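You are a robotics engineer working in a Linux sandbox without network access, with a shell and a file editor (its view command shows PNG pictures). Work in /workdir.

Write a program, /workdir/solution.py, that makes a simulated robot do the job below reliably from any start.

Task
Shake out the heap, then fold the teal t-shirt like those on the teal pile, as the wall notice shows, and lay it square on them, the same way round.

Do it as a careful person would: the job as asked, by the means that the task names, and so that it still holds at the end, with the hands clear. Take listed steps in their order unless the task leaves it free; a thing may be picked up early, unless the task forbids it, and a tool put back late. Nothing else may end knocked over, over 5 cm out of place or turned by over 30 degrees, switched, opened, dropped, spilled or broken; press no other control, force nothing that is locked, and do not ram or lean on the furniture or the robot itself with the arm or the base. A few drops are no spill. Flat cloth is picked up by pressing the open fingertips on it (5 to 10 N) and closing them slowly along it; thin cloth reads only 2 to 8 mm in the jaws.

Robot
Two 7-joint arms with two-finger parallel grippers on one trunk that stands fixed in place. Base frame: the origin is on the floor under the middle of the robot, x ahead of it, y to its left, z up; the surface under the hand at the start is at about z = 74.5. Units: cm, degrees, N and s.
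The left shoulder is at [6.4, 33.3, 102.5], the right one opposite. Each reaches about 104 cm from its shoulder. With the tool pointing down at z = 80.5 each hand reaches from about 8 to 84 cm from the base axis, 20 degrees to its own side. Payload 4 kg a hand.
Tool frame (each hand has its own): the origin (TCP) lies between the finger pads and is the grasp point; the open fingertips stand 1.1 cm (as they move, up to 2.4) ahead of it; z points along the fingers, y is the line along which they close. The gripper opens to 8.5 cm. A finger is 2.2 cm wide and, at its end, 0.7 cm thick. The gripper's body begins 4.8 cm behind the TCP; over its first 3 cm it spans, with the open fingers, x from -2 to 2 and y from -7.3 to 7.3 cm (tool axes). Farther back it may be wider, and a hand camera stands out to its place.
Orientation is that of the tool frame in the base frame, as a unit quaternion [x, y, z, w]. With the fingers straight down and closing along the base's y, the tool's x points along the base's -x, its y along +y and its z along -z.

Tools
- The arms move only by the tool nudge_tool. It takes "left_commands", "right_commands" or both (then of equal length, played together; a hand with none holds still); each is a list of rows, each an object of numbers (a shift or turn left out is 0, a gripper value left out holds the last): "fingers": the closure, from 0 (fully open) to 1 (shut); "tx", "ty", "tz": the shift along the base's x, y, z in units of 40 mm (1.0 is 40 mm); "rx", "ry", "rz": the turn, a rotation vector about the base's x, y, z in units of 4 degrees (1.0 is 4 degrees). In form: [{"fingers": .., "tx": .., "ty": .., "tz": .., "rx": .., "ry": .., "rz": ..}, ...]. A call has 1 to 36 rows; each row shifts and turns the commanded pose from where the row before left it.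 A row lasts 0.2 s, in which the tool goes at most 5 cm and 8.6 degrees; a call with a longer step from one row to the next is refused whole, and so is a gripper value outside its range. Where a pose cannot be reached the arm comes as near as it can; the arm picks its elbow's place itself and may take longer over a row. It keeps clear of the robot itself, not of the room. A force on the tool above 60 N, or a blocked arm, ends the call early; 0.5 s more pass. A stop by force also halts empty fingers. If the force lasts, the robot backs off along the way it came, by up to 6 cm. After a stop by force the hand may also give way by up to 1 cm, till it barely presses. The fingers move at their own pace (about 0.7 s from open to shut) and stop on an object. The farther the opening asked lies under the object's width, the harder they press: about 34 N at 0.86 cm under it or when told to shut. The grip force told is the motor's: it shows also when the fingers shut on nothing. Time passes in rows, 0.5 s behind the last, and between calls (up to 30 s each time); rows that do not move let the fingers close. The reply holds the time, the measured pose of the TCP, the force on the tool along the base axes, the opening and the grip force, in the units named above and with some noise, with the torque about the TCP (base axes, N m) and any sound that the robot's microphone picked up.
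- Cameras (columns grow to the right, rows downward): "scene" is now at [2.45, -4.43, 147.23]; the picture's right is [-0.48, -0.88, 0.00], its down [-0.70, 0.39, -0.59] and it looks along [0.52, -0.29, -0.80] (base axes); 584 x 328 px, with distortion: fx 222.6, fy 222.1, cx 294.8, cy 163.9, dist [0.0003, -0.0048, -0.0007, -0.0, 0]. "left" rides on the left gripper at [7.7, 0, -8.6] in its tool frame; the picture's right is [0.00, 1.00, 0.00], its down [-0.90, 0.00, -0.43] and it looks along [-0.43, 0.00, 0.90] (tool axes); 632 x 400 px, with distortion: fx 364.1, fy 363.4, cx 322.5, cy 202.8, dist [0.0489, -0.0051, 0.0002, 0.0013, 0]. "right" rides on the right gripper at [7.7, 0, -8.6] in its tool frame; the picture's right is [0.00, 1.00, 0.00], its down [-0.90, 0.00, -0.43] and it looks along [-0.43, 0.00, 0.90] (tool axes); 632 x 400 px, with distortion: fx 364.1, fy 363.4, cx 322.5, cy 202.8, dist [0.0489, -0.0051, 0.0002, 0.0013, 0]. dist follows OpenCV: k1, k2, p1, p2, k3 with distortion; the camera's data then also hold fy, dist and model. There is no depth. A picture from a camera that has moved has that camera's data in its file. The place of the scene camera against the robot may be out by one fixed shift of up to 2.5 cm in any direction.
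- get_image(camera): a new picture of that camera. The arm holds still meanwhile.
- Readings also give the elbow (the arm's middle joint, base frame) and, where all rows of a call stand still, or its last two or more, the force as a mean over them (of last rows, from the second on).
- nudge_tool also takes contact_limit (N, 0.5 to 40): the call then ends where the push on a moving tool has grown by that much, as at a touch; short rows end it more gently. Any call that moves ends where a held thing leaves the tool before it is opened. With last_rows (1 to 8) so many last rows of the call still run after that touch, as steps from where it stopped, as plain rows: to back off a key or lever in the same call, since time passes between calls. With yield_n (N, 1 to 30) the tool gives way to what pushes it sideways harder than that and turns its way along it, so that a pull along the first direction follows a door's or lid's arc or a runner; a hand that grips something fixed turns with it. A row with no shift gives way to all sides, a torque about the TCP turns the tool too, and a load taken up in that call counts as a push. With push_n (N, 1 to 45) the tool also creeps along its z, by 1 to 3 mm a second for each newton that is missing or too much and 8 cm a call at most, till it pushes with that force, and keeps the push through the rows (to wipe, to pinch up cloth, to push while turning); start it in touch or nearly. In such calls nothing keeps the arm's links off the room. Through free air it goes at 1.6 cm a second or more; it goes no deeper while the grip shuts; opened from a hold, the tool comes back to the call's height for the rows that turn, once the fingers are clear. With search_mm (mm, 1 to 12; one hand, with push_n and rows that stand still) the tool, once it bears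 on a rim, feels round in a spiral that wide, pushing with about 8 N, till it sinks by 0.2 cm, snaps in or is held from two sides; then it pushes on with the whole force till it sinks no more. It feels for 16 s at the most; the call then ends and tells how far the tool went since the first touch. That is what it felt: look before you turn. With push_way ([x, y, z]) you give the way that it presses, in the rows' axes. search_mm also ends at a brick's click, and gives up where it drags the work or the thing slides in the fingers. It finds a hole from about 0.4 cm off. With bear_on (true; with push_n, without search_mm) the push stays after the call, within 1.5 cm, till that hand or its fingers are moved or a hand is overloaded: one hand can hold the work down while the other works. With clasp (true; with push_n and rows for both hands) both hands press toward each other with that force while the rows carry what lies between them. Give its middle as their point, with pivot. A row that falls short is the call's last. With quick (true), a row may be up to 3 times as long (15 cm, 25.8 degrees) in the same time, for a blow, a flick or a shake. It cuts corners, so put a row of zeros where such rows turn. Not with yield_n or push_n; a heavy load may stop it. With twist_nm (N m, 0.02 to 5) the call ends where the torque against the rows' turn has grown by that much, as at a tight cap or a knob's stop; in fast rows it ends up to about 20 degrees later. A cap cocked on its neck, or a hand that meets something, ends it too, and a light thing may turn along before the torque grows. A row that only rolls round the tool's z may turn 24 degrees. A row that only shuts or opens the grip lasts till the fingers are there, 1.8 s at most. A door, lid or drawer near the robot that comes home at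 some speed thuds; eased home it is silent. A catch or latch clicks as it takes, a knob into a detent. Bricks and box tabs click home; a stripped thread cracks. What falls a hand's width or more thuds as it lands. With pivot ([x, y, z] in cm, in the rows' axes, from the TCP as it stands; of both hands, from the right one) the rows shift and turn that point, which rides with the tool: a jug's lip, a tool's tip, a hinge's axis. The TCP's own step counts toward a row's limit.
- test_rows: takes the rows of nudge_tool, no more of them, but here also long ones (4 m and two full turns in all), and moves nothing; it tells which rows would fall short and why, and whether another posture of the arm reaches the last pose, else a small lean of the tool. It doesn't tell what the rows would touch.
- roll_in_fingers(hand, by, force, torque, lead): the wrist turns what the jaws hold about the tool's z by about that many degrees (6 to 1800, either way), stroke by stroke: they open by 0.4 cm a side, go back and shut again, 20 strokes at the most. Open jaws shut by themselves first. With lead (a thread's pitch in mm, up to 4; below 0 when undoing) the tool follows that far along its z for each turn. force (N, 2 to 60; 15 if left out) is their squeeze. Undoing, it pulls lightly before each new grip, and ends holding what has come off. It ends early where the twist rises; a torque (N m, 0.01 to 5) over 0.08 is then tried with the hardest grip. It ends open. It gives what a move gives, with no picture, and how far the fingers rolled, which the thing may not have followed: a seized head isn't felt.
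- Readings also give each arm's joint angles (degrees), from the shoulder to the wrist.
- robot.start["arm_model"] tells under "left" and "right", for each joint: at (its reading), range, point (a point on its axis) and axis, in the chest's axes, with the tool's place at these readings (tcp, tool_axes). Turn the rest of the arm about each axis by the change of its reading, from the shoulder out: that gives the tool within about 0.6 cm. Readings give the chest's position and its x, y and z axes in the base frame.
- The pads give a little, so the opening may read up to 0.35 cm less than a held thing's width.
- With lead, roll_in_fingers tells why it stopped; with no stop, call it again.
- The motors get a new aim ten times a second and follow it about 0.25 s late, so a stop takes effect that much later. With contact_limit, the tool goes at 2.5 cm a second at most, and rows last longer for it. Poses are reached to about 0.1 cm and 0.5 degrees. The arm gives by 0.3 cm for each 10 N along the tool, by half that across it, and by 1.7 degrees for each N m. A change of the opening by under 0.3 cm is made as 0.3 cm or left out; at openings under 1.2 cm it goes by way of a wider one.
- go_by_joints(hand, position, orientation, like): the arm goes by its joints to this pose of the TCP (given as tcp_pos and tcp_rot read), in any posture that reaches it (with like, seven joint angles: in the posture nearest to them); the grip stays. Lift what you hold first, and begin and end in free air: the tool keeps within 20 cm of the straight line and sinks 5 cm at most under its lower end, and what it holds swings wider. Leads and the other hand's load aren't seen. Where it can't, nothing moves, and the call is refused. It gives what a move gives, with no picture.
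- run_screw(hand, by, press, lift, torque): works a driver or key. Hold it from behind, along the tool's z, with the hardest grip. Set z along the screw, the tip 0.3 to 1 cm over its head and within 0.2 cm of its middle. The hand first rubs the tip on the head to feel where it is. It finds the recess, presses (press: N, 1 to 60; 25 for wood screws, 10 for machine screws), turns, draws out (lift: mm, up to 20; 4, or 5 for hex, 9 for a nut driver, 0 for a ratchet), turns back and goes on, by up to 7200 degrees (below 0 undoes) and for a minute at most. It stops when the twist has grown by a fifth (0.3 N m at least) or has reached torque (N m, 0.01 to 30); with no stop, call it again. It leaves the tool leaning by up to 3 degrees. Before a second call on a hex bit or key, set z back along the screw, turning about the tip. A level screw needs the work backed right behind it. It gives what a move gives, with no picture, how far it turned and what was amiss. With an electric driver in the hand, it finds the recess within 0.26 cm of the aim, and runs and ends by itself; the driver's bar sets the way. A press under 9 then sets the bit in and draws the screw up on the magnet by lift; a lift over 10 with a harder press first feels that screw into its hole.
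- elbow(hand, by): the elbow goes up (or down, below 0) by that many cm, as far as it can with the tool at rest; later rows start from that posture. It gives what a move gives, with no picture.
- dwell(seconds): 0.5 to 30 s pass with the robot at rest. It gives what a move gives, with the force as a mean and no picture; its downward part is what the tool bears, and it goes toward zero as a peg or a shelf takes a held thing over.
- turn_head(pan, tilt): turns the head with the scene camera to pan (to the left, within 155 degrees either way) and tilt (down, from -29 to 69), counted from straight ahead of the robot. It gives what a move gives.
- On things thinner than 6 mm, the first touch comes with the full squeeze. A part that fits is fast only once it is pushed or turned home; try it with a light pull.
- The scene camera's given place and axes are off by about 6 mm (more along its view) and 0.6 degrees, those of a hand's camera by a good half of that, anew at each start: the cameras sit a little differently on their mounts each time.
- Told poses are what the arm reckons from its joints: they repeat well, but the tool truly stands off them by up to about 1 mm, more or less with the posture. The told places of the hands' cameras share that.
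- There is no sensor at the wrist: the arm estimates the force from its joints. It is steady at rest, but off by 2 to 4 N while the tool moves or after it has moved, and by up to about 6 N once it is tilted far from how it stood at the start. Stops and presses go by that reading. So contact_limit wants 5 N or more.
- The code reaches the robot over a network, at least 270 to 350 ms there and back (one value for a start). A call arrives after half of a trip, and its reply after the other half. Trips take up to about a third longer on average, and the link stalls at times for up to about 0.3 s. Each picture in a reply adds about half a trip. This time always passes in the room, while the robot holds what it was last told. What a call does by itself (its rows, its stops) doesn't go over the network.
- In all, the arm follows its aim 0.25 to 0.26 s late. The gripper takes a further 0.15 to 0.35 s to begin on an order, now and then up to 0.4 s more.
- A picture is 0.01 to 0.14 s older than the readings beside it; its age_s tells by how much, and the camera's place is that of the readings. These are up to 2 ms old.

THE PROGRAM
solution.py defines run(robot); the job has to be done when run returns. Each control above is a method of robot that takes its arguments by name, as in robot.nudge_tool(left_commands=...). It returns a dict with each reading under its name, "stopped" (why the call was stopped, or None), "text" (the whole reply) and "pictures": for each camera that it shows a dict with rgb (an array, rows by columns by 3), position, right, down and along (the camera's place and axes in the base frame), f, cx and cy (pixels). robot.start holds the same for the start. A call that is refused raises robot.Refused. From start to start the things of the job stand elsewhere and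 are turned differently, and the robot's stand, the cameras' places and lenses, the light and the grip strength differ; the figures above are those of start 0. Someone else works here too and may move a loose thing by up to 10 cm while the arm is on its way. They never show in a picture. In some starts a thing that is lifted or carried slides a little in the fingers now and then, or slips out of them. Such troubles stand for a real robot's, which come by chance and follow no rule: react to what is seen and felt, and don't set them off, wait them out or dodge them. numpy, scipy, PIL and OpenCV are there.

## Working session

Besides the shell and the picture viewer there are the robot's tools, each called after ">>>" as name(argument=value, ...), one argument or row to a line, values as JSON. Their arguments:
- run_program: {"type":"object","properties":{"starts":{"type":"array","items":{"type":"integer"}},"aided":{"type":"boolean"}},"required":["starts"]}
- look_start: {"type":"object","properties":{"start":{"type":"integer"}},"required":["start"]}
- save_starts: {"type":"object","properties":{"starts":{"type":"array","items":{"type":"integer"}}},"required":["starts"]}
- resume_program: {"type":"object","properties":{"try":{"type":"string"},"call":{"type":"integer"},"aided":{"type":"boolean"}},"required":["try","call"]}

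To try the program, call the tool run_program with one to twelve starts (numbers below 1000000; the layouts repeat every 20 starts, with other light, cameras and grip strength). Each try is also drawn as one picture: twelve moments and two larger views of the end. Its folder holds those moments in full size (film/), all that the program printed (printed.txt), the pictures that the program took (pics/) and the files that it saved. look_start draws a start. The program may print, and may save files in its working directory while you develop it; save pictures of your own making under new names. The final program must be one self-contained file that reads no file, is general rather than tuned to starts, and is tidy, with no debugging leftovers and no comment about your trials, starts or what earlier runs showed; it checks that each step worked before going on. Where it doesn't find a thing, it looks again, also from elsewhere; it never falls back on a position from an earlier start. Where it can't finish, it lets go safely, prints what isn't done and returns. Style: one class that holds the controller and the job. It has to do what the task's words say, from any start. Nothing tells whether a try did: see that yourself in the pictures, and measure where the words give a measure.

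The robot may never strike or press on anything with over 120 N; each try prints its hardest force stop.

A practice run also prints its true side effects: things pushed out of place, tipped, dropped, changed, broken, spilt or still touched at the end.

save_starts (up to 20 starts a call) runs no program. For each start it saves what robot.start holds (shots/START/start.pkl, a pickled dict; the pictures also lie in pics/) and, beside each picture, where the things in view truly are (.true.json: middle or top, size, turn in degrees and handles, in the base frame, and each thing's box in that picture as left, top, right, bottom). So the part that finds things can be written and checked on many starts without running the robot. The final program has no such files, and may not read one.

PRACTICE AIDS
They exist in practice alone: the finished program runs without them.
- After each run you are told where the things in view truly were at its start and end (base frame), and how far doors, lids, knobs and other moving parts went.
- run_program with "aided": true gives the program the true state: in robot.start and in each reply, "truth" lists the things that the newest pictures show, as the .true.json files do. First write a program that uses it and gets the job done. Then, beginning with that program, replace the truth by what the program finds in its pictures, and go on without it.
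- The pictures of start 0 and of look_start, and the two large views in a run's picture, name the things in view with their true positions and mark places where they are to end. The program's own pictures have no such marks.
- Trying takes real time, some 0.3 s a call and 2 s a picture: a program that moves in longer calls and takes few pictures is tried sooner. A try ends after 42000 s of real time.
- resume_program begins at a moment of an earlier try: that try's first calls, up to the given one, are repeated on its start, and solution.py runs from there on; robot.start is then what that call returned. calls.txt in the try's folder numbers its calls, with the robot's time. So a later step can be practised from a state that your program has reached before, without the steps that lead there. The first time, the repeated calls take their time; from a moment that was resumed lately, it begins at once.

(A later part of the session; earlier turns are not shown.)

View /workdir/dev/o.png

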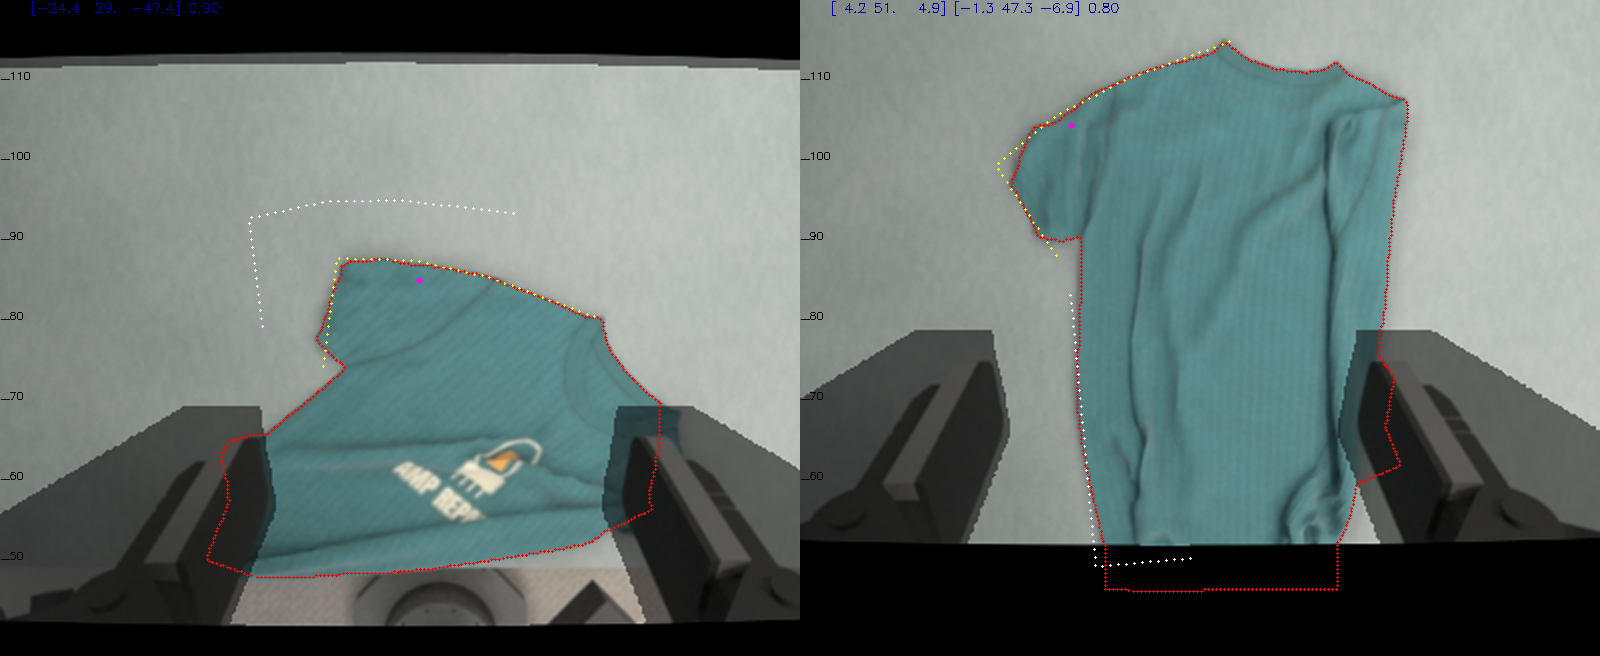

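View /workdir/runs/026_start3/film.png

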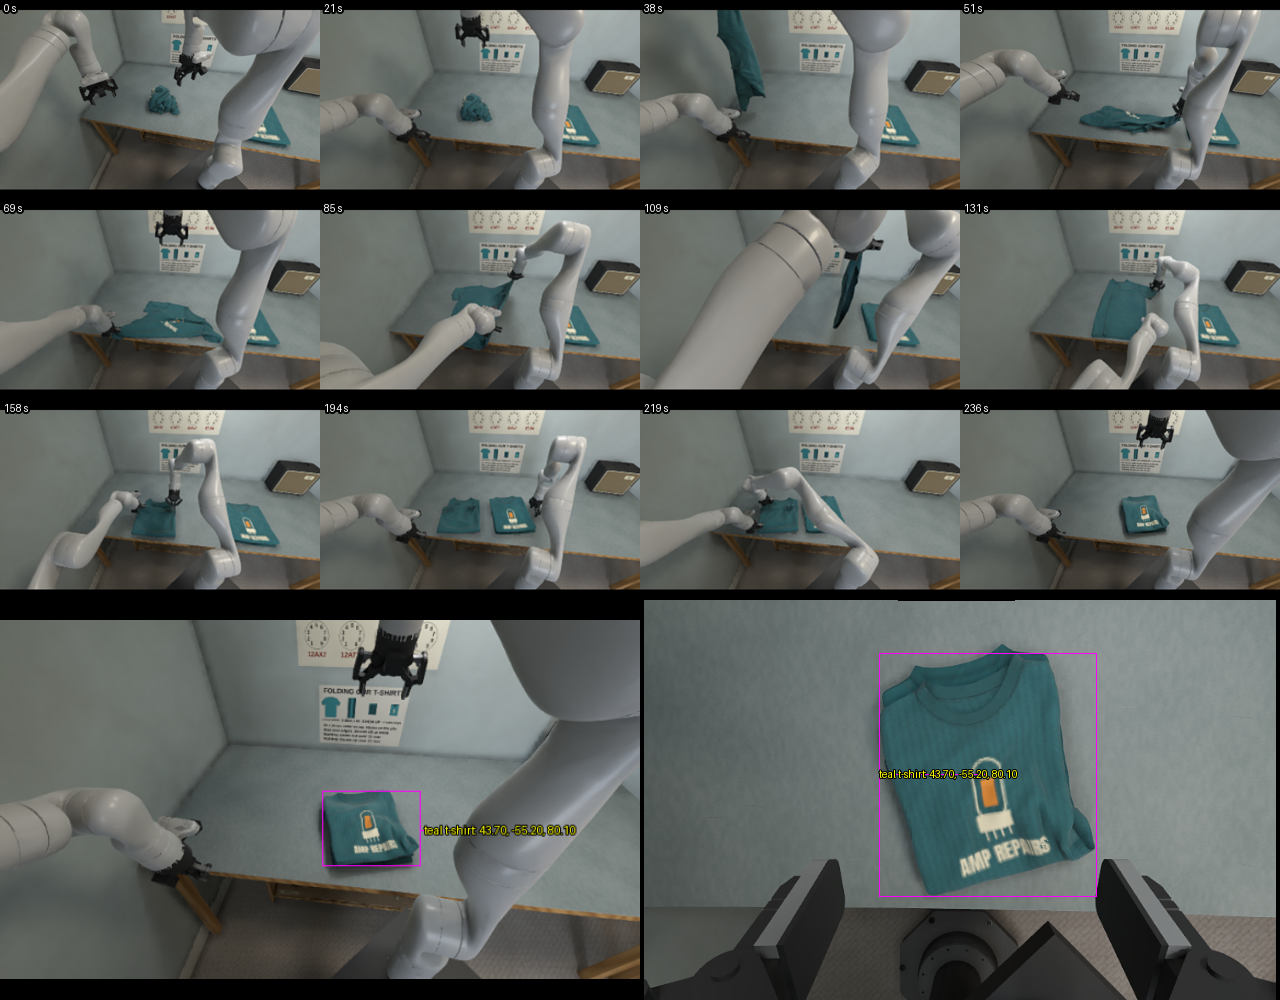

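```bash
cd /workdir; ls dev dev/src; wc -l dev/src/*.py dev/*.py
```

```text
dev:
__pycache__
a.pkl
a.png
a123.png
a456.png
af.pkl
b.pkl
b.png
b123.png
b456.png
batch.t0
bf.pkl
bot.py
build.sh
cloth.py
dry.py
dry2.py
exp006.py
exp019.py
exp020.py
exp021.py
exp022.py
geo.py
hands.py
hooks.py
ix.py
jit.py
kin.py
lib.py
mock.py
mont.py
o.png
o2.png
per.py
r.png
r2.pkl
r3.pkl
r4.pkl
render.py
run2.sh
s.png
s2.pkl
s3.pkl
s4.pkl
script.py
seq.py
src
t1.py
t10.py
t11.py
t12.py
t13.py
t14.py
t15.py
t2.py
t3.py
t4.py
t5.py
t6.py
t7.py
t8.py
t9.py
tl.py
tm.py
tv.py
two.sh
v2.py
x23.py
x24.py
x25.py

dev/src:
a_base.py
b_ctl.py
c_grip.py
d1_open.py
d2_fold.py
e_pile.py
f_stack.py
   301 dev/src/a_base.py
   146 dev/src/b_ctl.py
    49 dev/src/c_grip.py
    66 dev/src/d1_open.py
    93 dev/src/d2_fold.py
    48 dev/src/e_pile.py
    63 dev/src/f_stack.py
   120 dev/bot.py
   218 dev/cloth.py
    17 dev/dry.py
    41 dev/dry2.py
    26 dev/exp006.py
    30 dev/exp019.py
    23 dev/exp020.py
    36 dev/exp021.py
    55 dev/exp022.py
    22 dev/geo.py
   107 dev/hands.py
    57 dev/hooks.py
   134 dev/ix.py
   101 dev/jit.py
    43 dev/kin.py
   140 dev/lib.py
    36 dev/mock.py
    11 dev/mont.py
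    56 dev/per.py
    42 dev/render.py
    20 dev/script.py
    10 dev/seq.py
    13 dev/t1.py
    17 dev/t10.py
    10 dev/t11.py
     8 dev/t12.py
    12 dev/t13.py
    16 dev/t14.py
    24 dev/t15.py
    12 dev/t2.py
    10 dev/t3.py
    13 dev/t4.py
    28 dev/t5.py
    23 dev/t6.py
    13 dev/t7.py
    26 dev/t8.py
    22 dev/t9.py
    30 dev/tl.py
    23 dev/tm.py
    22 dev/tv.py
    25 dev/v2.py
     7 dev/x23.py
    18 dev/x24.py
    23 dev/x25.py
  2506 total
```

```bash
cd /workdir/dev; cat src/a_base.py
```

```text
"""Shake out the teal t-shirt, fold it as the wall notice shows and lay it on the pile.

Places are given in the table's frame: u runs to the right along the table, v away from the
robot and z up from its top, in cm. A *frame* is (u, v, turn) of a thing lying on the table.
A *pose* of a hand is (u, v, z) of its shut fingertips, their lean from straight down toward
u and v, and the heading of the hand's camera, in degrees.

Only the right hand reaches the pile, and it takes two hands to lay the folded shirt down flat.
So the pile is slid to where both reach, and slid back with the shirt on it.
"""
import re
from types import SimpleNamespace

import cv2
import numpy as np
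from scipy import ndimage
from scipy.spatial.transform import Rotation

L, R = "left", "right"
AXES = np.array([[-1, -1, 0], [1, -1, 0], [0, 0, 2 ** .5]]) / 2 ** .5   # u, v, z in the base frame
ORIGIN = np.array([0, 0, 74.5])
NEAR_EDGE, BACK_EDGE = 48.6, 120.5
SHOULDER = {L: AXES @ ([6.4, 33.3, 102.5] - ORIGIN), R: AXES @ ([6.4, -33.3, 102.5] - ORIGIN)}
UPPER_ARM, FOREARM, HAND, FINGERTIP = 42.08, 31.44, 33.35, 2.4
ELBOW_ROLL = -18                        # the third joint's angle in the posture that the arms keep
OPEN, EMPTY = 8.5, 0.15                 # openings: widest, and less than any cloth reads

PARKED = np.array([-34, 38, 16, 1, 15, 85])      # the left hand's pose when it is not needed

# One half of the flat shirt, from the middle of its hem, and the size of a folded one.
HEM, PIT, CUFF, TIP = (22.4, 0), (22.6, 40), (26.2, 37.3), (35.4, 48)
SLEEVE_TOP, SHOULDER_END, NECK = (28.6, 55), (20.5, 60.6), (7.8, 67)
WIDTH, LENGTH, PILE_TOP = 28.6, 36.0, 3.9

LAID = np.array([-11.5, 52, 0])                  # the frame in which the shirt is laid out for folding
PACKAGE_SPOT = np.array([-24, 68.5])             # where the folded shirt is turned over from

# The map that pictures are drawn onto.
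PIXELS = 4.0
MAP_U, MAP_V = np.meshgrid(np.arange(-66, 104, 1 / PIXELS), np.arange(36, 121, 1 / PIXELS))
MAP_CORNER = np.array([MAP_U[0, 0], MAP_V[0, 0]])


def unit(azimuth):
    angle = np.radians(azimuth)
    return np.stack([np.cos(angle), np.sin(angle)], -1)


def bearing(way):
    return np.degrees(np.arctan2(way[..., 1], way[..., 0]))


def place(frame, points):
    """Where points given in a frame (or in each of many frames) lie on the table."""
    frame, points = np.asarray(frame, float), np.asarray(points, float)
    if frame.ndim > 1 and points.ndim > 1:
        frame = frame[:, None]
    turn = frame[..., 2]
    return frame[..., :2] + points[..., :1] * unit(turn) + points[..., 1:] * unit(turn + 90)


def within(frame, points):
    """Points on the table, as seen from a frame."""
    return place([0, 0, -frame[2]], np.asarray(points) - frame[:2])


def outline(corners, side=1, step=1.0):
    """Evenly spaced points and their outward normals along an anticlockwise polyline."""
    corners = np.array(corners, float)
    run = np.r_[0, np.cumsum(np.linalg.norm(np.diff(corners, axis=0), axis=1))]
    marks = np.arange(step / 2, run[-1], step)
    points = np.stack([np.interp(marks, run, corners[:, k]) for k in (0, 1)], 1)
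    normals = unit(bearing(np.gradient(points, axis=0)) - 90)
    return np.stack([points, normals]) * [side, 1]


# ---------------------------------------------------------------- poses of the hands

def pose(at, height, azimuth=90.0, tilt=0.0, heading=None):
    """Fingertips over `at`, leaning by `tilt` toward `azimuth`."""
    return np.r_[at[:2], height, tilt * unit(azimuth), azimuth if heading is None else heading]


def shifted(p, way=(0, 0), up=0.0):
    return p + np.r_[way, up, 0, 0, 0]


def attitude(p):
    """The tool's axes (as columns) in the table's frame."""
    p = np.asarray(p)
    lean = Rotation.from_rotvec(np.radians(np.stack([p[..., 4], -p[..., 3], 0 * p[..., 3]], -1)))
    down = Rotation.from_euler("xz", np.stack([0 * p[..., 5] + 180, p[..., 5]], -1), degrees=True)
    return (lean * down).as_matrix()


def pose_from(tips, axes, near):
    """The pose of these tool axes, with its heading unwound to lie near `near`."""
    lean = np.degrees(np.arccos(np.clip(-axes[2, 2], -1, 1))) * unit(bearing(axes[:, 2]))
    heading = -bearing((attitude(np.r_[tips, lean, 0]).T @ axes)[:, 0])
    return np.r_[tips, lean, (heading - near + 180) % 360 - 180 + near]


def pointing(lean):
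    tilt = np.radians(np.linalg.norm(lean, axis=-1, keepdims=True))
    return np.concatenate([np.sin(tilt) * unit(bearing(lean)), -np.cos(tilt)], -1)


def strain(hand, tips, way):
    """How far the elbow and the wrist go beyond their easy range with the fingers along `way`."""
    wrist = np.asarray(tips) - HAND * way - SHOULDER[hand]
    out = np.hypot(wrist[..., 0], wrist[..., 1])
    span = np.hypot(out, wrist[..., 2])
    elbow = np.arccos(np.clip((span ** 2 - UPPER_ARM ** 2 - FOREARM ** 2) / (2 * UPPER_ARM * FOREARM), -1, 1))
    slope = np.arctan2(out, wrist[..., 2]) + elbow \
        - np.arctan2(FOREARM * np.sin(elbow), UPPER_ARM + FOREARM * np.cos(elbow))
    outward = (way[..., :2] * wrist[..., :2]).sum(-1) / out
    bend = np.degrees(np.arccos(np.clip(np.sin(slope) * outward + np.cos(slope) * way[..., 2], -1, 1)))
    bend *= np.sign(np.cos(slope) * outward - np.sin(slope) * way[..., 2])
    excess = [20 * (span - 71.5), 6 * (np.degrees(elbow) - 141), 3 * (10 - bend), 3 * (bend - 105), 3 * (12 - out)]
    return np.maximum(excess, 0).sum(0)


def eased(hand, p):
    """The pose, leaning more or less where the arm needs it."""
    way = p[3:5] + 8 * unit(bearing(p[:2] - SHOULDER[hand][:2]))
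    more = np.arange(-60, 100, .5)
    leans = p[3:5] + more[:, None] * unit(bearing(way))
    return np.r_[p[:3], leans[np.argmin(np.abs(more) + strain(hand, p[:3], pointing(leans)))], p[5]]


def fingertip_retreat(gap):
    """How far open fingertips stand behind shut ones."""
    return 1.3 * (gap / OPEN) ** 2.6


def stance(hand, at, closing, gap, height=0.0, scoop=0.0, pitch=0.0, heading=None, firm=False):
    """A reachable pose whose lower fingertip rests at `height`, the jaws' middle over `at`.

    The jaws close along azimuth `closing` (if `firm`, exactly; else the tips are kept level
    instead). They lean by `scoop` that way, and by about `pitch` toward the camera's heading.
    """
    wanted = bearing(at - SHOULDER[hand][:2]) if heading is None else heading
    square = closing + 90 + 180 * np.round((wanted - closing - 90) / 180)
    swing, bank = ([0.], np.arange(-10, 11, 2.)) if firm else (np.arange(-60, 61, 2.), [0.])
    swing, bank, nod = (g.ravel() for g in np.meshgrid(swing, bank, np.arange(-30, 66, 1.)))
    sideways = (bank + scoop) * np.sign(unit(closing) @ unit(square + 90))
    axes = Rotation.from_euler("yxz", np.c_[nod, 180 + sideways, square + swing], degrees=True).as_matrix()
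    cost = np.abs(swing) + 1.5 * np.abs(bank) + .7 * np.abs(nod - pitch)
    axes = axes[np.argmin(cost + strain(hand, np.r_[at, height + 1], axes[:, :, 2]))]
    tips = np.r_[at, height] + fingertip_retreat(gap) * axes[:, 2]
    tips[:2] += .8 * np.clip(4 * axes[2, 0], -1, 1) * axes[:2, 0]
    tips[2] += 1.1 * abs(axes[2, 0]) + (gap / 2 + .7) * abs(axes[2, 1])
    return pose_from(tips, axes, square)


def arc(start, end, rise):
    """Waypoints that carry a held edge over from one pose to another."""
    shape = (.1, .4), (.4, 1), (.6, 1), (.88, .5), (1, 0)
    return [shifted(start + (end - start) * share, up=rise * part) for share, part in shape]


# ---------------------------------------------------------------- pictures

def project(picture, points):
    """Pixel places of points given in the table's frame."""
    camera = np.array([picture[k] for k in ("right", "down", "along")], float)
    seen = (points @ AXES + ORIGIN - np.array(picture["position"], float)) @ camera.T
    x, y = (seen[..., k] / np.maximum(seen[..., 2], 1e-3) for k in (0, 1))
    k1, k2, p1, p2, k3 = picture["dist"]
    r2 = np.minimum(x * x + y * y, 4)
    radial = 1 + k1 * r2 + k2 * r2 ** 2 + k3 * r2 ** 3
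    return (picture["f"] * (x * radial + 2 * p1 * x * y + p2 * (r2 + 2 * x * x)) + picture["cx"],
            picture["fy"] * (y * radial + p1 * (r2 + 2 * y * y) + 2 * p2 * x * y) + picture["cy"])


def unhidden(picture, gap):
    """The pixels of a hand's camera that its own fingers leave free."""
    free = np.ones(picture["rgb"].shape[:2], np.float32)
    tip = FINGERTIP + .1 - fingertip_retreat(gap)
    profile = (-.15, tip), (1.2, tip), (-.15, -3), (2.2, -1.5), (4.5, -5)
    for side in (-1, 1):
        finger = np.array([[x, side * (gap / 2 + y), z] for x in (-1.3, 1.3) for y, z in profile])
        seen = (finger - [7.7, 0, -8.6]) @ np.array([[0, 1, 0], [-.9, 0, -.43], [-.43, 0, .9]]).T
        pixels = seen[:, :2] / seen[:, 2:] * picture["f"] + [picture["cx"], picture["cy"]]
        cv2.fillConvexPoly(free, cv2.convexHull(pixels.astype(np.int32)), 0)
    free[:3] = 0
    return cv2.erode(free, np.ones((9, 9)))


def top_view(picture, gap, height):
    """A hand's picture on the map, for things at this height: what is seen, and what is teal."""
    cols, rows = (a.astype(np.float32) for a in project(picture, np.dstack([MAP_U, MAP_V, 0 * MAP_U + height])))
    rgb = cv2.remap(cv2.GaussianBlur(picture["rgb"].astype(np.float32), (0, 0), .7), cols, rows, cv2.INTER_LINEAR)
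    seen = cv2.remap(unhidden(picture, gap), cols, rows, cv2.INTER_LINEAR) > .99
    hue = np.log((rgb[..., 1] + rgb[..., 2]) / 2 + 6) - np.log(rgb[..., 0] + 6)
    on_table = seen & (MAP_V > NEAR_EDGE + 1.5)
    table_hue = min(np.percentile(hue[on_table], 20), .2) if on_table.any() else 0
    teal = ndimage.binary_opening(seen & (hue > table_hue + .2))
    foot = AXES @ (picture["position"] - ORIGIN)
    slant = np.where(seen, np.hypot(MAP_U - foot[0], MAP_V - foot[1]) / foot[2], np.inf)
    return SimpleNamespace(rgb=rgb, seen=seen, teal=teal, slant=slant)


def merged(views):
    """One map from several, each place taken from the view that looks down on it most steeply."""
    best = np.argmin([view.slant for view in views], axis=0)
    rows, cols = np.indices(best.shape)
    return SimpleNamespace(**{name: np.array([vars(view)[name] for view in views])[best, rows, cols]
                              for name in vars(views[0])})


def patch(view, near, least=40):
    """The patch of cloth nearest to a place, with its rim and the distance from that; or None."""
    away, nearest = ndimage.distance_transform_edt(~view.seen, return_indices=True)
    labels, _ = ndimage.label(ndimage.binary_fill_holes(view.teal[tuple(nearest)] & (away < 6 * PIXELS)))
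    large = np.bincount(labels[view.seen], minlength=labels.max() + 1) > least * PIXELS ** 2
    large[0] = False
    if not large.any():
        return None
    mask = labels == labels.flat[np.argmin(np.where(large[labels], np.hypot(MAP_U - near[0], MAP_V - near[1]), 1e9))]
    outside = ndimage.distance_transform_edt(~mask) - ndimage.distance_transform_edt(mask) + mask - .5
    outside = ndimage.gaussian_filter(outside / PIXELS, 1)
    rim = max(cv2.findContours(mask.astype(np.uint8), cv2.RETR_EXTERNAL, cv2.CHAIN_APPROX_NONE)[0], key=len)
    rim = outline(rim[::-1, 0] / PIXELS + MAP_CORNER, step=.5)[0]
    return SimpleNamespace(
        mask=mask, seen=view.seen.astype(np.float32), outside=outside, slope=np.gradient(outside, 1 / PIXELS)[::-1],
        rim=rim, points=np.c_[MAP_U[mask], MAP_V[mask]], area=mask.sum() / PIXELS ** 2,
        printed=(mask & view.seen & ~view.teal).sum() / PIXELS ** 2)


def sample(field, points):
    cells = (np.asarray(points) - MAP_CORNER) * PIXELS
    return ndimage.map_coordinates(field, [cells[..., 1], cells[..., 0]], order=1, mode="nearest")


def fit(cloth, shape, guesses, tolerance=.8):
    """The frame in which an outline best follows the patch's rim, and the share of it that does."""
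    frames = np.atleast_2d(np.array(guesses, float))
    for scale in (4, 3, 2, 2, 1.5, 1, 1, tolerance, tolerance, tolerance, None):
        points = place(frames, shape[0])
        miss, seen = sample(cloth.outside, points), sample(cloth.seen, points) > .9
        slope = np.stack([sample(s, points) for s in cloth.slope], -1)
        alike = seen & ((slope * place(frames * [0, 0, 1], shape[1])).sum(-1) > .3)
        if scale:
            arm = points - frames[:, None, :2]
            rate = np.dstack([slope, np.radians(slope[..., 1] * arm[..., 0] - slope[..., 0] * arm[..., 1])])
            weight = alike / (1 + (miss / scale) ** 2) ** 2
            normal = np.einsum("gp,gpi,gpj->gij", weight, rate, rate) + np.diag([.2, .2, .02])
            frames = frames - np.linalg.solve(normal, np.einsum("gp,gpi,gp->gi", weight, rate, miss)[..., None])[..., 0]
    share = (alike * np.exp(-(miss / tolerance) ** 2 / 2)).sum(1) / np.maximum(seen.sum(1), .7 * seen.shape[1])
    return frames[np.argmax(share)], share.max()


def edge_along(cloth, start, azimuth, reach):
    """Where a line from inside the patch leaves it, if that is in view; else None."""
    line = start + np.arange(0, reach, .05)[:, None] * unit(azimuth)
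    beyond = np.nonzero(sample(cloth.outside, line) > 0)[0]
    if len(beyond) and beyond[0] and sample(cloth.seen, line[beyond[:1]])[0] > .9:
        return line[beyond[0]]
    return None


def protrusion(cloth):
    """The end of the lobe that sticks out most from a heap, and the azimuth that it points to."""
    depth = -cloth.outside
    radius = min(7, depth.max() - 1)
    beyond = ndimage.distance_transform_edt(depth < radius) / PIXELS
    rim = cloth.rim[(sample(cloth.seen, cloth.rim) > .9) & (cloth.rim[:, 1] > NEAR_EDGE + 2)]
    tip = rim[np.argmax(sample(beyond, rim))]
    return tip, outward(cloth, tip)


def outward(cloth, tip):
    """The azimuth in which the patch points at a place on its rim."""
    return bearing(tip - cloth.points[np.linalg.norm(cloth.points - tip, axis=1) < 8].mean(0))


def around(frame, shift, turn):
    """Guesses near a frame, turned about the middle of the shirt's body."""
    middle = np.array([0, 35])
    return [np.r_[place(frame, middle) + [du, dv] - place([0, 0, frame[2] + dt], middle), frame[2] + dt]
            for du in (-shift, 0, shift) for dv in (-shift, 0, shift) for dt in (-turn, 0, turn)]


def sleeve(side):
    return outline([CUFF, TIP, SLEEVE_TOP, SHOULDER_END, NECK], side)


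def flank(side):
    return outline([(10, 0), HEM, (PIT[0], PIT[1] - 5)], side)


def box(cloth):
    """The frame and the size of the upright rectangle that a folded shirt fills."""
    def spans(turn, share):
        return np.percentile(place([0, 0, -turn], cloth.rim), [share, 100 - share], axis=0)
    turn = min(np.arange(-40, 40, .5), key=lambda t: np.prod(np.diff(spans(t, 4), axis=0)))
    low, high = np.c_[spans(turn, 9)[:, 0], spans(turn, 1.5)[:, 1]]
    return np.r_[place([0, 0, turn], (low + high) / 2), turn], high - low
```

```bash
cd /workdir/dev; cat src/b_ctl.py src/c_grip.py
```

```text
class ShirtFolder:
    """Drives the two arms and does the job. A step that goes wrong raises RuntimeError."""

    def __init__(self, robot):
        self.robot = robot
        self.reading = robot.start
        self.poses = {}                 # where each hand will be once the queued rows have run
        self.rows = []                  # per row: hand -> (pose, opening or None)
        self.pile = None                # the pile's frame when last seen
        self.home = None                # the pile's own frame, while it stands elsewhere
        self.package = None             # the folded shirt's frame and size
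        for hand in (L, R):
            self.resync(hand)

    # ------------------------------------------------------------ moving

    def measured(self, hand):
        """The place of the hand's TCP and its axes, in the base frame."""
        return np.array(self.reading[hand + "_tcp_pos"]), Rotation.from_quat(self.reading[hand + "_tcp_rot"]).as_matrix()

    def resync(self, hand):
        tcp, axes = self.measured(hand)
        tips = AXES @ (tcp + FINGERTIP * axes[:, 2] - ORIGIN)
        self.poses[hand] = pose_from(tips, AXES @ axes, self.poses[hand][5] if hand in self.poses else 90)

    def gap(self, hand):
        return self.reading[hand + "_finger_gap"]

    def holds(self, hand):
        return EMPTY < self.gap(hand) < 2.5

    def go(self, paths, step=4.8, turn=8.0, gaps=None):
        """Queue a joint move of the hands through their waypoints (or to a single pose)."""
        paths = {hand: list(np.atleast_2d(path)) for hand, path in paths.items()}
        count = max(map(len, paths.values()))
        fine, effort = {}, 1e-9
        for hand, path in paths.items():
            path = [self.poses[hand]] * (count + 1 - len(path)) + path
            between = [eased(hand, p) for a, b in zip(path, path[1:]) for p in np.linspace(a, b, 17)[1:]]
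            fine[hand] = np.array(path[:1] + between)
            axes = attitude(fine[hand])
            shifts = np.linalg.norm(np.diff(fine[hand][:, :3] - FINGERTIP * axes[:, :, 2], axis=0), axis=1)
            turns = np.degrees(Rotation.from_matrix(axes[1:] @ axes[:-1].transpose(0, 2, 1)).magnitude())
            effort = np.maximum(effort, np.maximum(shifts / step, turns / turn))
            self.poses[hand] = fine[hand][-1]
        run = np.r_[0, np.cumsum(effort)]
        for mark in np.linspace(0, run[-1], int(np.ceil(run[-1])) + 1)[1:]:
            self.rows.append({hand: (np.array([np.interp(mark, run, column) for column in fine[hand].T]),
                                     (gaps or {}).get(hand)) for hand in paths})

    def creep(self, gaps, count, way=(0, 0), up=.05):
        """Queue rows that barely move, while the fingers go to these openings."""
        for _ in range(count):
            for hand in gaps:
                self.poses[hand] = shifted(self.poses[hand], way, up)
            self.rows.append({hand: (self.poses[hand], gap) for hand, gap in gaps.items()})

    def commands(self, hand, rows, longest):
        tcp, axes = self.measured(hand)
        commands = []
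        for row in rows:
            p, gap = row.get(hand, (None, None))
            shift = turn = np.zeros(3)
            if p is not None:
                aim = AXES.T @ attitude(p)
                shift = p[:3] @ AXES + ORIGIN - FINGERTIP * aim[:, 2] - tcp
                turn = Rotation.from_matrix(aim @ axes.T).as_rotvec(degrees=True)
                shift = shift * min(1, 4.98 * longest / (np.linalg.norm(shift) + 1e-9))
                turn = turn * min(1, 8.55 * longest / (np.linalg.norm(turn) + 1e-9))
                tcp, axes = tcp + shift, Rotation.from_rotvec(turn, degrees=True).as_matrix() @ axes
            commands.append(dict(zip(("tx", "ty", "tz", "rx", "ry", "rz"), (np.r_[shift, turn] / 4).tolist())))
            if gap is not None:
                commands[-1]["fingers"] = float(1 - gap / OPEN)
        return commands

    def play(self, closing=(), **options):
        """Run the queued rows, and check that the hands got there and kept what they held."""
        rows, self.rows = self.rows, []
        while rows:
            part = rows[:int(np.ceil(len(rows) / np.ceil(len(rows) / 36)))]
            hands = [hand for hand in (L, R) if any(hand in row for row in part)]
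            self.reading = self.robot.nudge_tool(
                **{hand + "_commands": self.commands(hand, part, 3 if options.get("quick") else 1) for hand in hands},
                **options)
            stop, text = self.reading["stopped"], self.reading["text"]
            row = re.search(r"stopped in row (\d+)", text)
            trouble = None
            if any(self.gap(hand) < EMPTY for hand in (L, R) if hand not in closing):
                trouble = "the cloth slipped out of the fingers"
            elif "out of reach" in text:
                trouble = "a place is out of reach"
            elif stop and "contact_limit" not in options and not (row and "left the tool" in text):
                trouble = f"a move was stopped: {stop}"
            if trouble or "contact_limit" in options or "push_n" in options:
                for hand in (L, R):
                    self.resync(hand)
                if trouble:
                    raise RuntimeError(trouble)
                return
            rows = rows[max(1, int(row.group(1)) - 1) if stop else len(part):]

    # ------------------------------------------------------------ looking

    def view(self, hand, height=.4):
        return top_view(self.robot.get_image(camera=hand)["pictures"][hand], self.gap(hand), height)

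    def look(self, spots, height=.4, park=True):
        """Bring the right hand over these places, open, and return what its camera sees."""
        views = []
        for spot in np.atleast_2d(spots) - [0, 6]:
            here = self.poses[R]
            azimuth = np.clip(bearing(spot - SHOULDER[R][:2]) + 5, 62, 95)
            paths = {R: [shifted(here, up=max(0, 14 - here[2])), pose(spot, 51, azimuth, 22, 90)]}
            if park and not np.allclose(self.poses[L], PARKED, atol=2):
                paths[L] = self.aside()
            self.go(paths, gaps={R: OPEN})
            self.play()
            views.append(self.view(R, height))
        for hand in (L, R) if park else (R,):
            self.straighten(hand)
        return merged(views)

    def straighten(self, hand):
        """Bring the elbow high and a little outward, out of the other arm's way."""
        like = np.array(self.reading[hand + "_joint angles"], float)
        if abs(like[2] - ELBOW_ROLL) < 20:
            return
        tips, bend = self.poses[hand], np.radians(like[3])
        wrist = (tips[:3] - HAND * pointing(tips[3:5]) - SHOULDER[hand]) @ AXES
        pitch = np.arctan2(np.hypot(*wrist[:2]), wrist[2]) - np.arctan2(np.sin(bend), UPPER_ARM / FOREARM + np.cos(bend))
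        swing = np.degrees(np.arctan2(FOREARM * np.sin(bend) * np.sin(np.radians(ELBOW_ROLL)), np.hypot(*wrist[:2])))
        like[[0, 1, 2, 4]] = bearing(wrist) * (1 if hand == R else -1) + swing, np.degrees(pitch), ELBOW_ROLL, -ELBOW_ROLL
        try:
            self.reading = self.robot.go_by_joints(hand=hand, position=list(self.reading[hand + "_tcp_pos"]),
                                                   orientation=list(self.reading[hand + "_tcp_rot"]), like=like.tolist())
        except self.robot.Refused:
            self.reading = self.robot.elbow(hand=hand, by=20)

    def shirt_in(self, view, near):
        """The patch of cloth nearest to a place, leaving out the pile."""
        across, along = within(self.pile, np.dstack([MAP_U, MAP_V])).transpose(2, 0, 1)
        view.seen &= (across < -WIDTH / 2 - 2) | (across > WIDTH / 2 + 6) | (np.abs(along) > LENGTH / 2 + 4)
        cloth = patch(view, near)
        if cloth is None:
            raise RuntimeError("the shirt is not in view")
        return cloth

    # ------------------------------------------------------------ gripping

    def bear(self, hands, force):
        """Lower or raise fingertips that touch until they press with about this force."""
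        for _ in range(5):
            lack = {hand: force - self.reading[hand + "_ft_force"][2] for hand in hands}
            moves = {hand: shifted(self.poses[hand], up=-np.clip(n / 18, -1, .4))
                     for hand, n in lack.items() if abs(n) > 5}
            if not moves:
                return
            self.go(moves)
            self.play()

    def pinch(self, grips, force=8.0, rise=2.0):
        """Press the open fingertips on the cloth and close them; try wider if they come up empty.

        `grips` holds the arguments of each hand's stance.
        """
        for wider in (0, 1.5, 3):
            opening = {hand: grip["gap"] + wider for hand, grip in grips.items()}
            spots = {hand: stance(hand, **{**grip, "gap": opening[hand]}) for hand, grip in grips.items()}
            if wider:
                self.creep(opening, 4)
            else:
                self.go({hand: shifted(p, up=8) for hand, p in spots.items()}, gaps=opening)
            self.go({hand: shifted(p, up=2) for hand, p in spots.items()})
            self.go({hand: shifted(p, up=-force / 25) for hand, p in spots.items()}, step=1.5)
            self.play()
            self.bear(spots, force)
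            self.creep(dict.fromkeys(spots, 0), 5, (.03, .03), .02)
            self.go({hand: shifted(self.poses[hand], up=rise + force / 25) for hand in spots})
            self.play(closing=spots)
            grips = {hand: grip for hand, grip in grips.items() if not self.holds(hand)}
            if not grips:
                return
        raise RuntimeError("the fingers did not get hold of the cloth")

    def release(self, hands, azimuth, stroke=0.0, gap=3.5):
        """Queue: open a little, stroke the held edge out toward `azimuth`, and rise."""
        self.creep(dict.fromkeys(hands, gap), 4, .15 * unit(azimuth), .02)
        if stroke:
            self.go({hand: shifted(self.poses[hand], stroke * unit(azimuth)) for hand in hands}, step=2)
        self.go({hand: shifted(self.poses[hand], up=6) for hand in hands})

    def aside(self):
        """The left hand's way to its place off the table."""
        here = self.poses[L]
        return [np.r_[(here[:2] + PARKED[:2]) / 2, max(here[2], 15), (here[3:] + PARKED[3:]) / 2], PARKED]
```

```bash
cd /workdir/dev; cat src/d1_open.py
```

```text
    # ------------------------------------------------------------ shaking out

    def find_heap(self):
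        """The shirt's patch, seen from right above, wherever it lies on the table."""
        for near in np.array([(-10, 75), (-35, 75), (20, 75), (-10, 102)], float):
            try:
                middle = self.shirt_in(self.look(near, 1.0), near).points.mean(0)
            except RuntimeError:
                continue
            return self.shirt_in(self.look(np.clip(middle, (-30, 62), (30, 95)), 1.0), middle)
        raise RuntimeError("the shirt is not on the table")

    def hang_and_shake(self):
        """Lift the heap by an end that sticks out, shake it, and lay it down full length."""
        tip, azimuth = protrusion(self.find_heap())
        self.pinch({R: dict(at=tip - 2.8 * unit(azimuth), closing=azimuth + 90, gap=6, height=.2)})
        top = pose((-36, 68), 80, 135, 80)
        self.go({R: [shifted(self.poses[R], up=22), top]})
        self.play()
        for _ in range(3):
            self.go({R: shifted(top, (4, 0), -7)}, step=14, turn=24)
            self.creep({R: 0}, 1)
            self.go({R: top}, step=14, turn=24)
            self.creep({R: 0}, 1)
        self.play(quick=True)
        self.go({R: [pose((-2, 65), 46, 110, 40), pose((31, 64), 11, 80, 0)]})
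        self.go({L: pose((-31, 52), 30, 90, 30)}, gaps={L: OPEN})
        self.play()

    def spread_by_the_ends(self):
        """Take the other end too, and lay the shirt down hanging between the hands."""
        cloth = self.shirt_in(self.view(L, 1.0), (-25, 64))
        tail = cloth.rim[np.argmin(cloth.rim[:, 0])]
        if np.linalg.norm(tail - self.poses[R][:2]) < 52:
            raise RuntimeError("the shirt was not held by an end")
        azimuth = outward(cloth, tail)
        self.pinch({L: dict(at=tail - 3 * unit(azimuth), closing=azimuth + 90, gap=6.5, height=.2)})
        span = np.linalg.norm(self.poses[R][:2] - self.poses[L][:2]) + 4
        right = np.sqrt(span ** 2 - 12 ** 2) - 34
        self.go({L: [pose((-32, 68), 22, 92, 50), pose((-34, 77), 51.5, 95, 88), pose((-34, 77), 43, 95, 80),
                     pose((-34, 54), 12, 95, 30), pose((-34, 49), 4, 95, 20)],
                 R: [pose((right - 2, 78), 25, 90, 30), pose((right, 89), 53.5, 112, 70), pose((right, 89), 45, 108, 60),
                     pose((right, 63), 13, 80, 5), pose((right, 58), 5, 70, 0)]})
        self.release([R], -90, gap=5)

    def lay_by_a_side(self):
        """Take the sleeve that now lies free, and lay the shirt down to the right, collar away."""
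        corner, tip = self.poses[L][:2], self.poses[R][:2]
        turn = bearing(tip - corner) - bearing(np.add(TIP, HEM)) - 12
        guess = np.r_[corner - place([0, 0, turn], [2.5 - HEM[0], 3]), turn]
        cloth = self.shirt_in(self.look((-2, 78), park=False), (0, 70))
        frame, share = fit(cloth, sleeve(-1), around(guess, 5, 12))
        if share < .45:
            raise RuntimeError("no sleeve lies free")
        self.pinch({R: dict(at=place(frame, [-26.4, 53.8]), closing=frame[2] + 15, gap=5.5, pitch=10)})
        self.lay_to_the_right()

    def lay_to_the_right(self):
        """Hang the shirt from the side that the hands hold, and lay it down with that side on the right."""
        self.go({L: [pose((-35, 48), 22, 90, 35), pose((-42, 53), 57, 95, 55)],
                 R: [pose((-14, 93), 26, 90, 50), pose((-33, 101.5), 62, 115, 80)]})
        self.creep({L: 0, R: 0}, 2)
        self.go({L: [pose((7, 49), 10, 70, 30), pose((14, 48.5), 4, 65, 30)],
                 R: [pose((22, 96), 11, 85, 25), pose((30, 95.5), 4, 80, 20)]})
        self.release((L, R), 0, gap=4.5)
```

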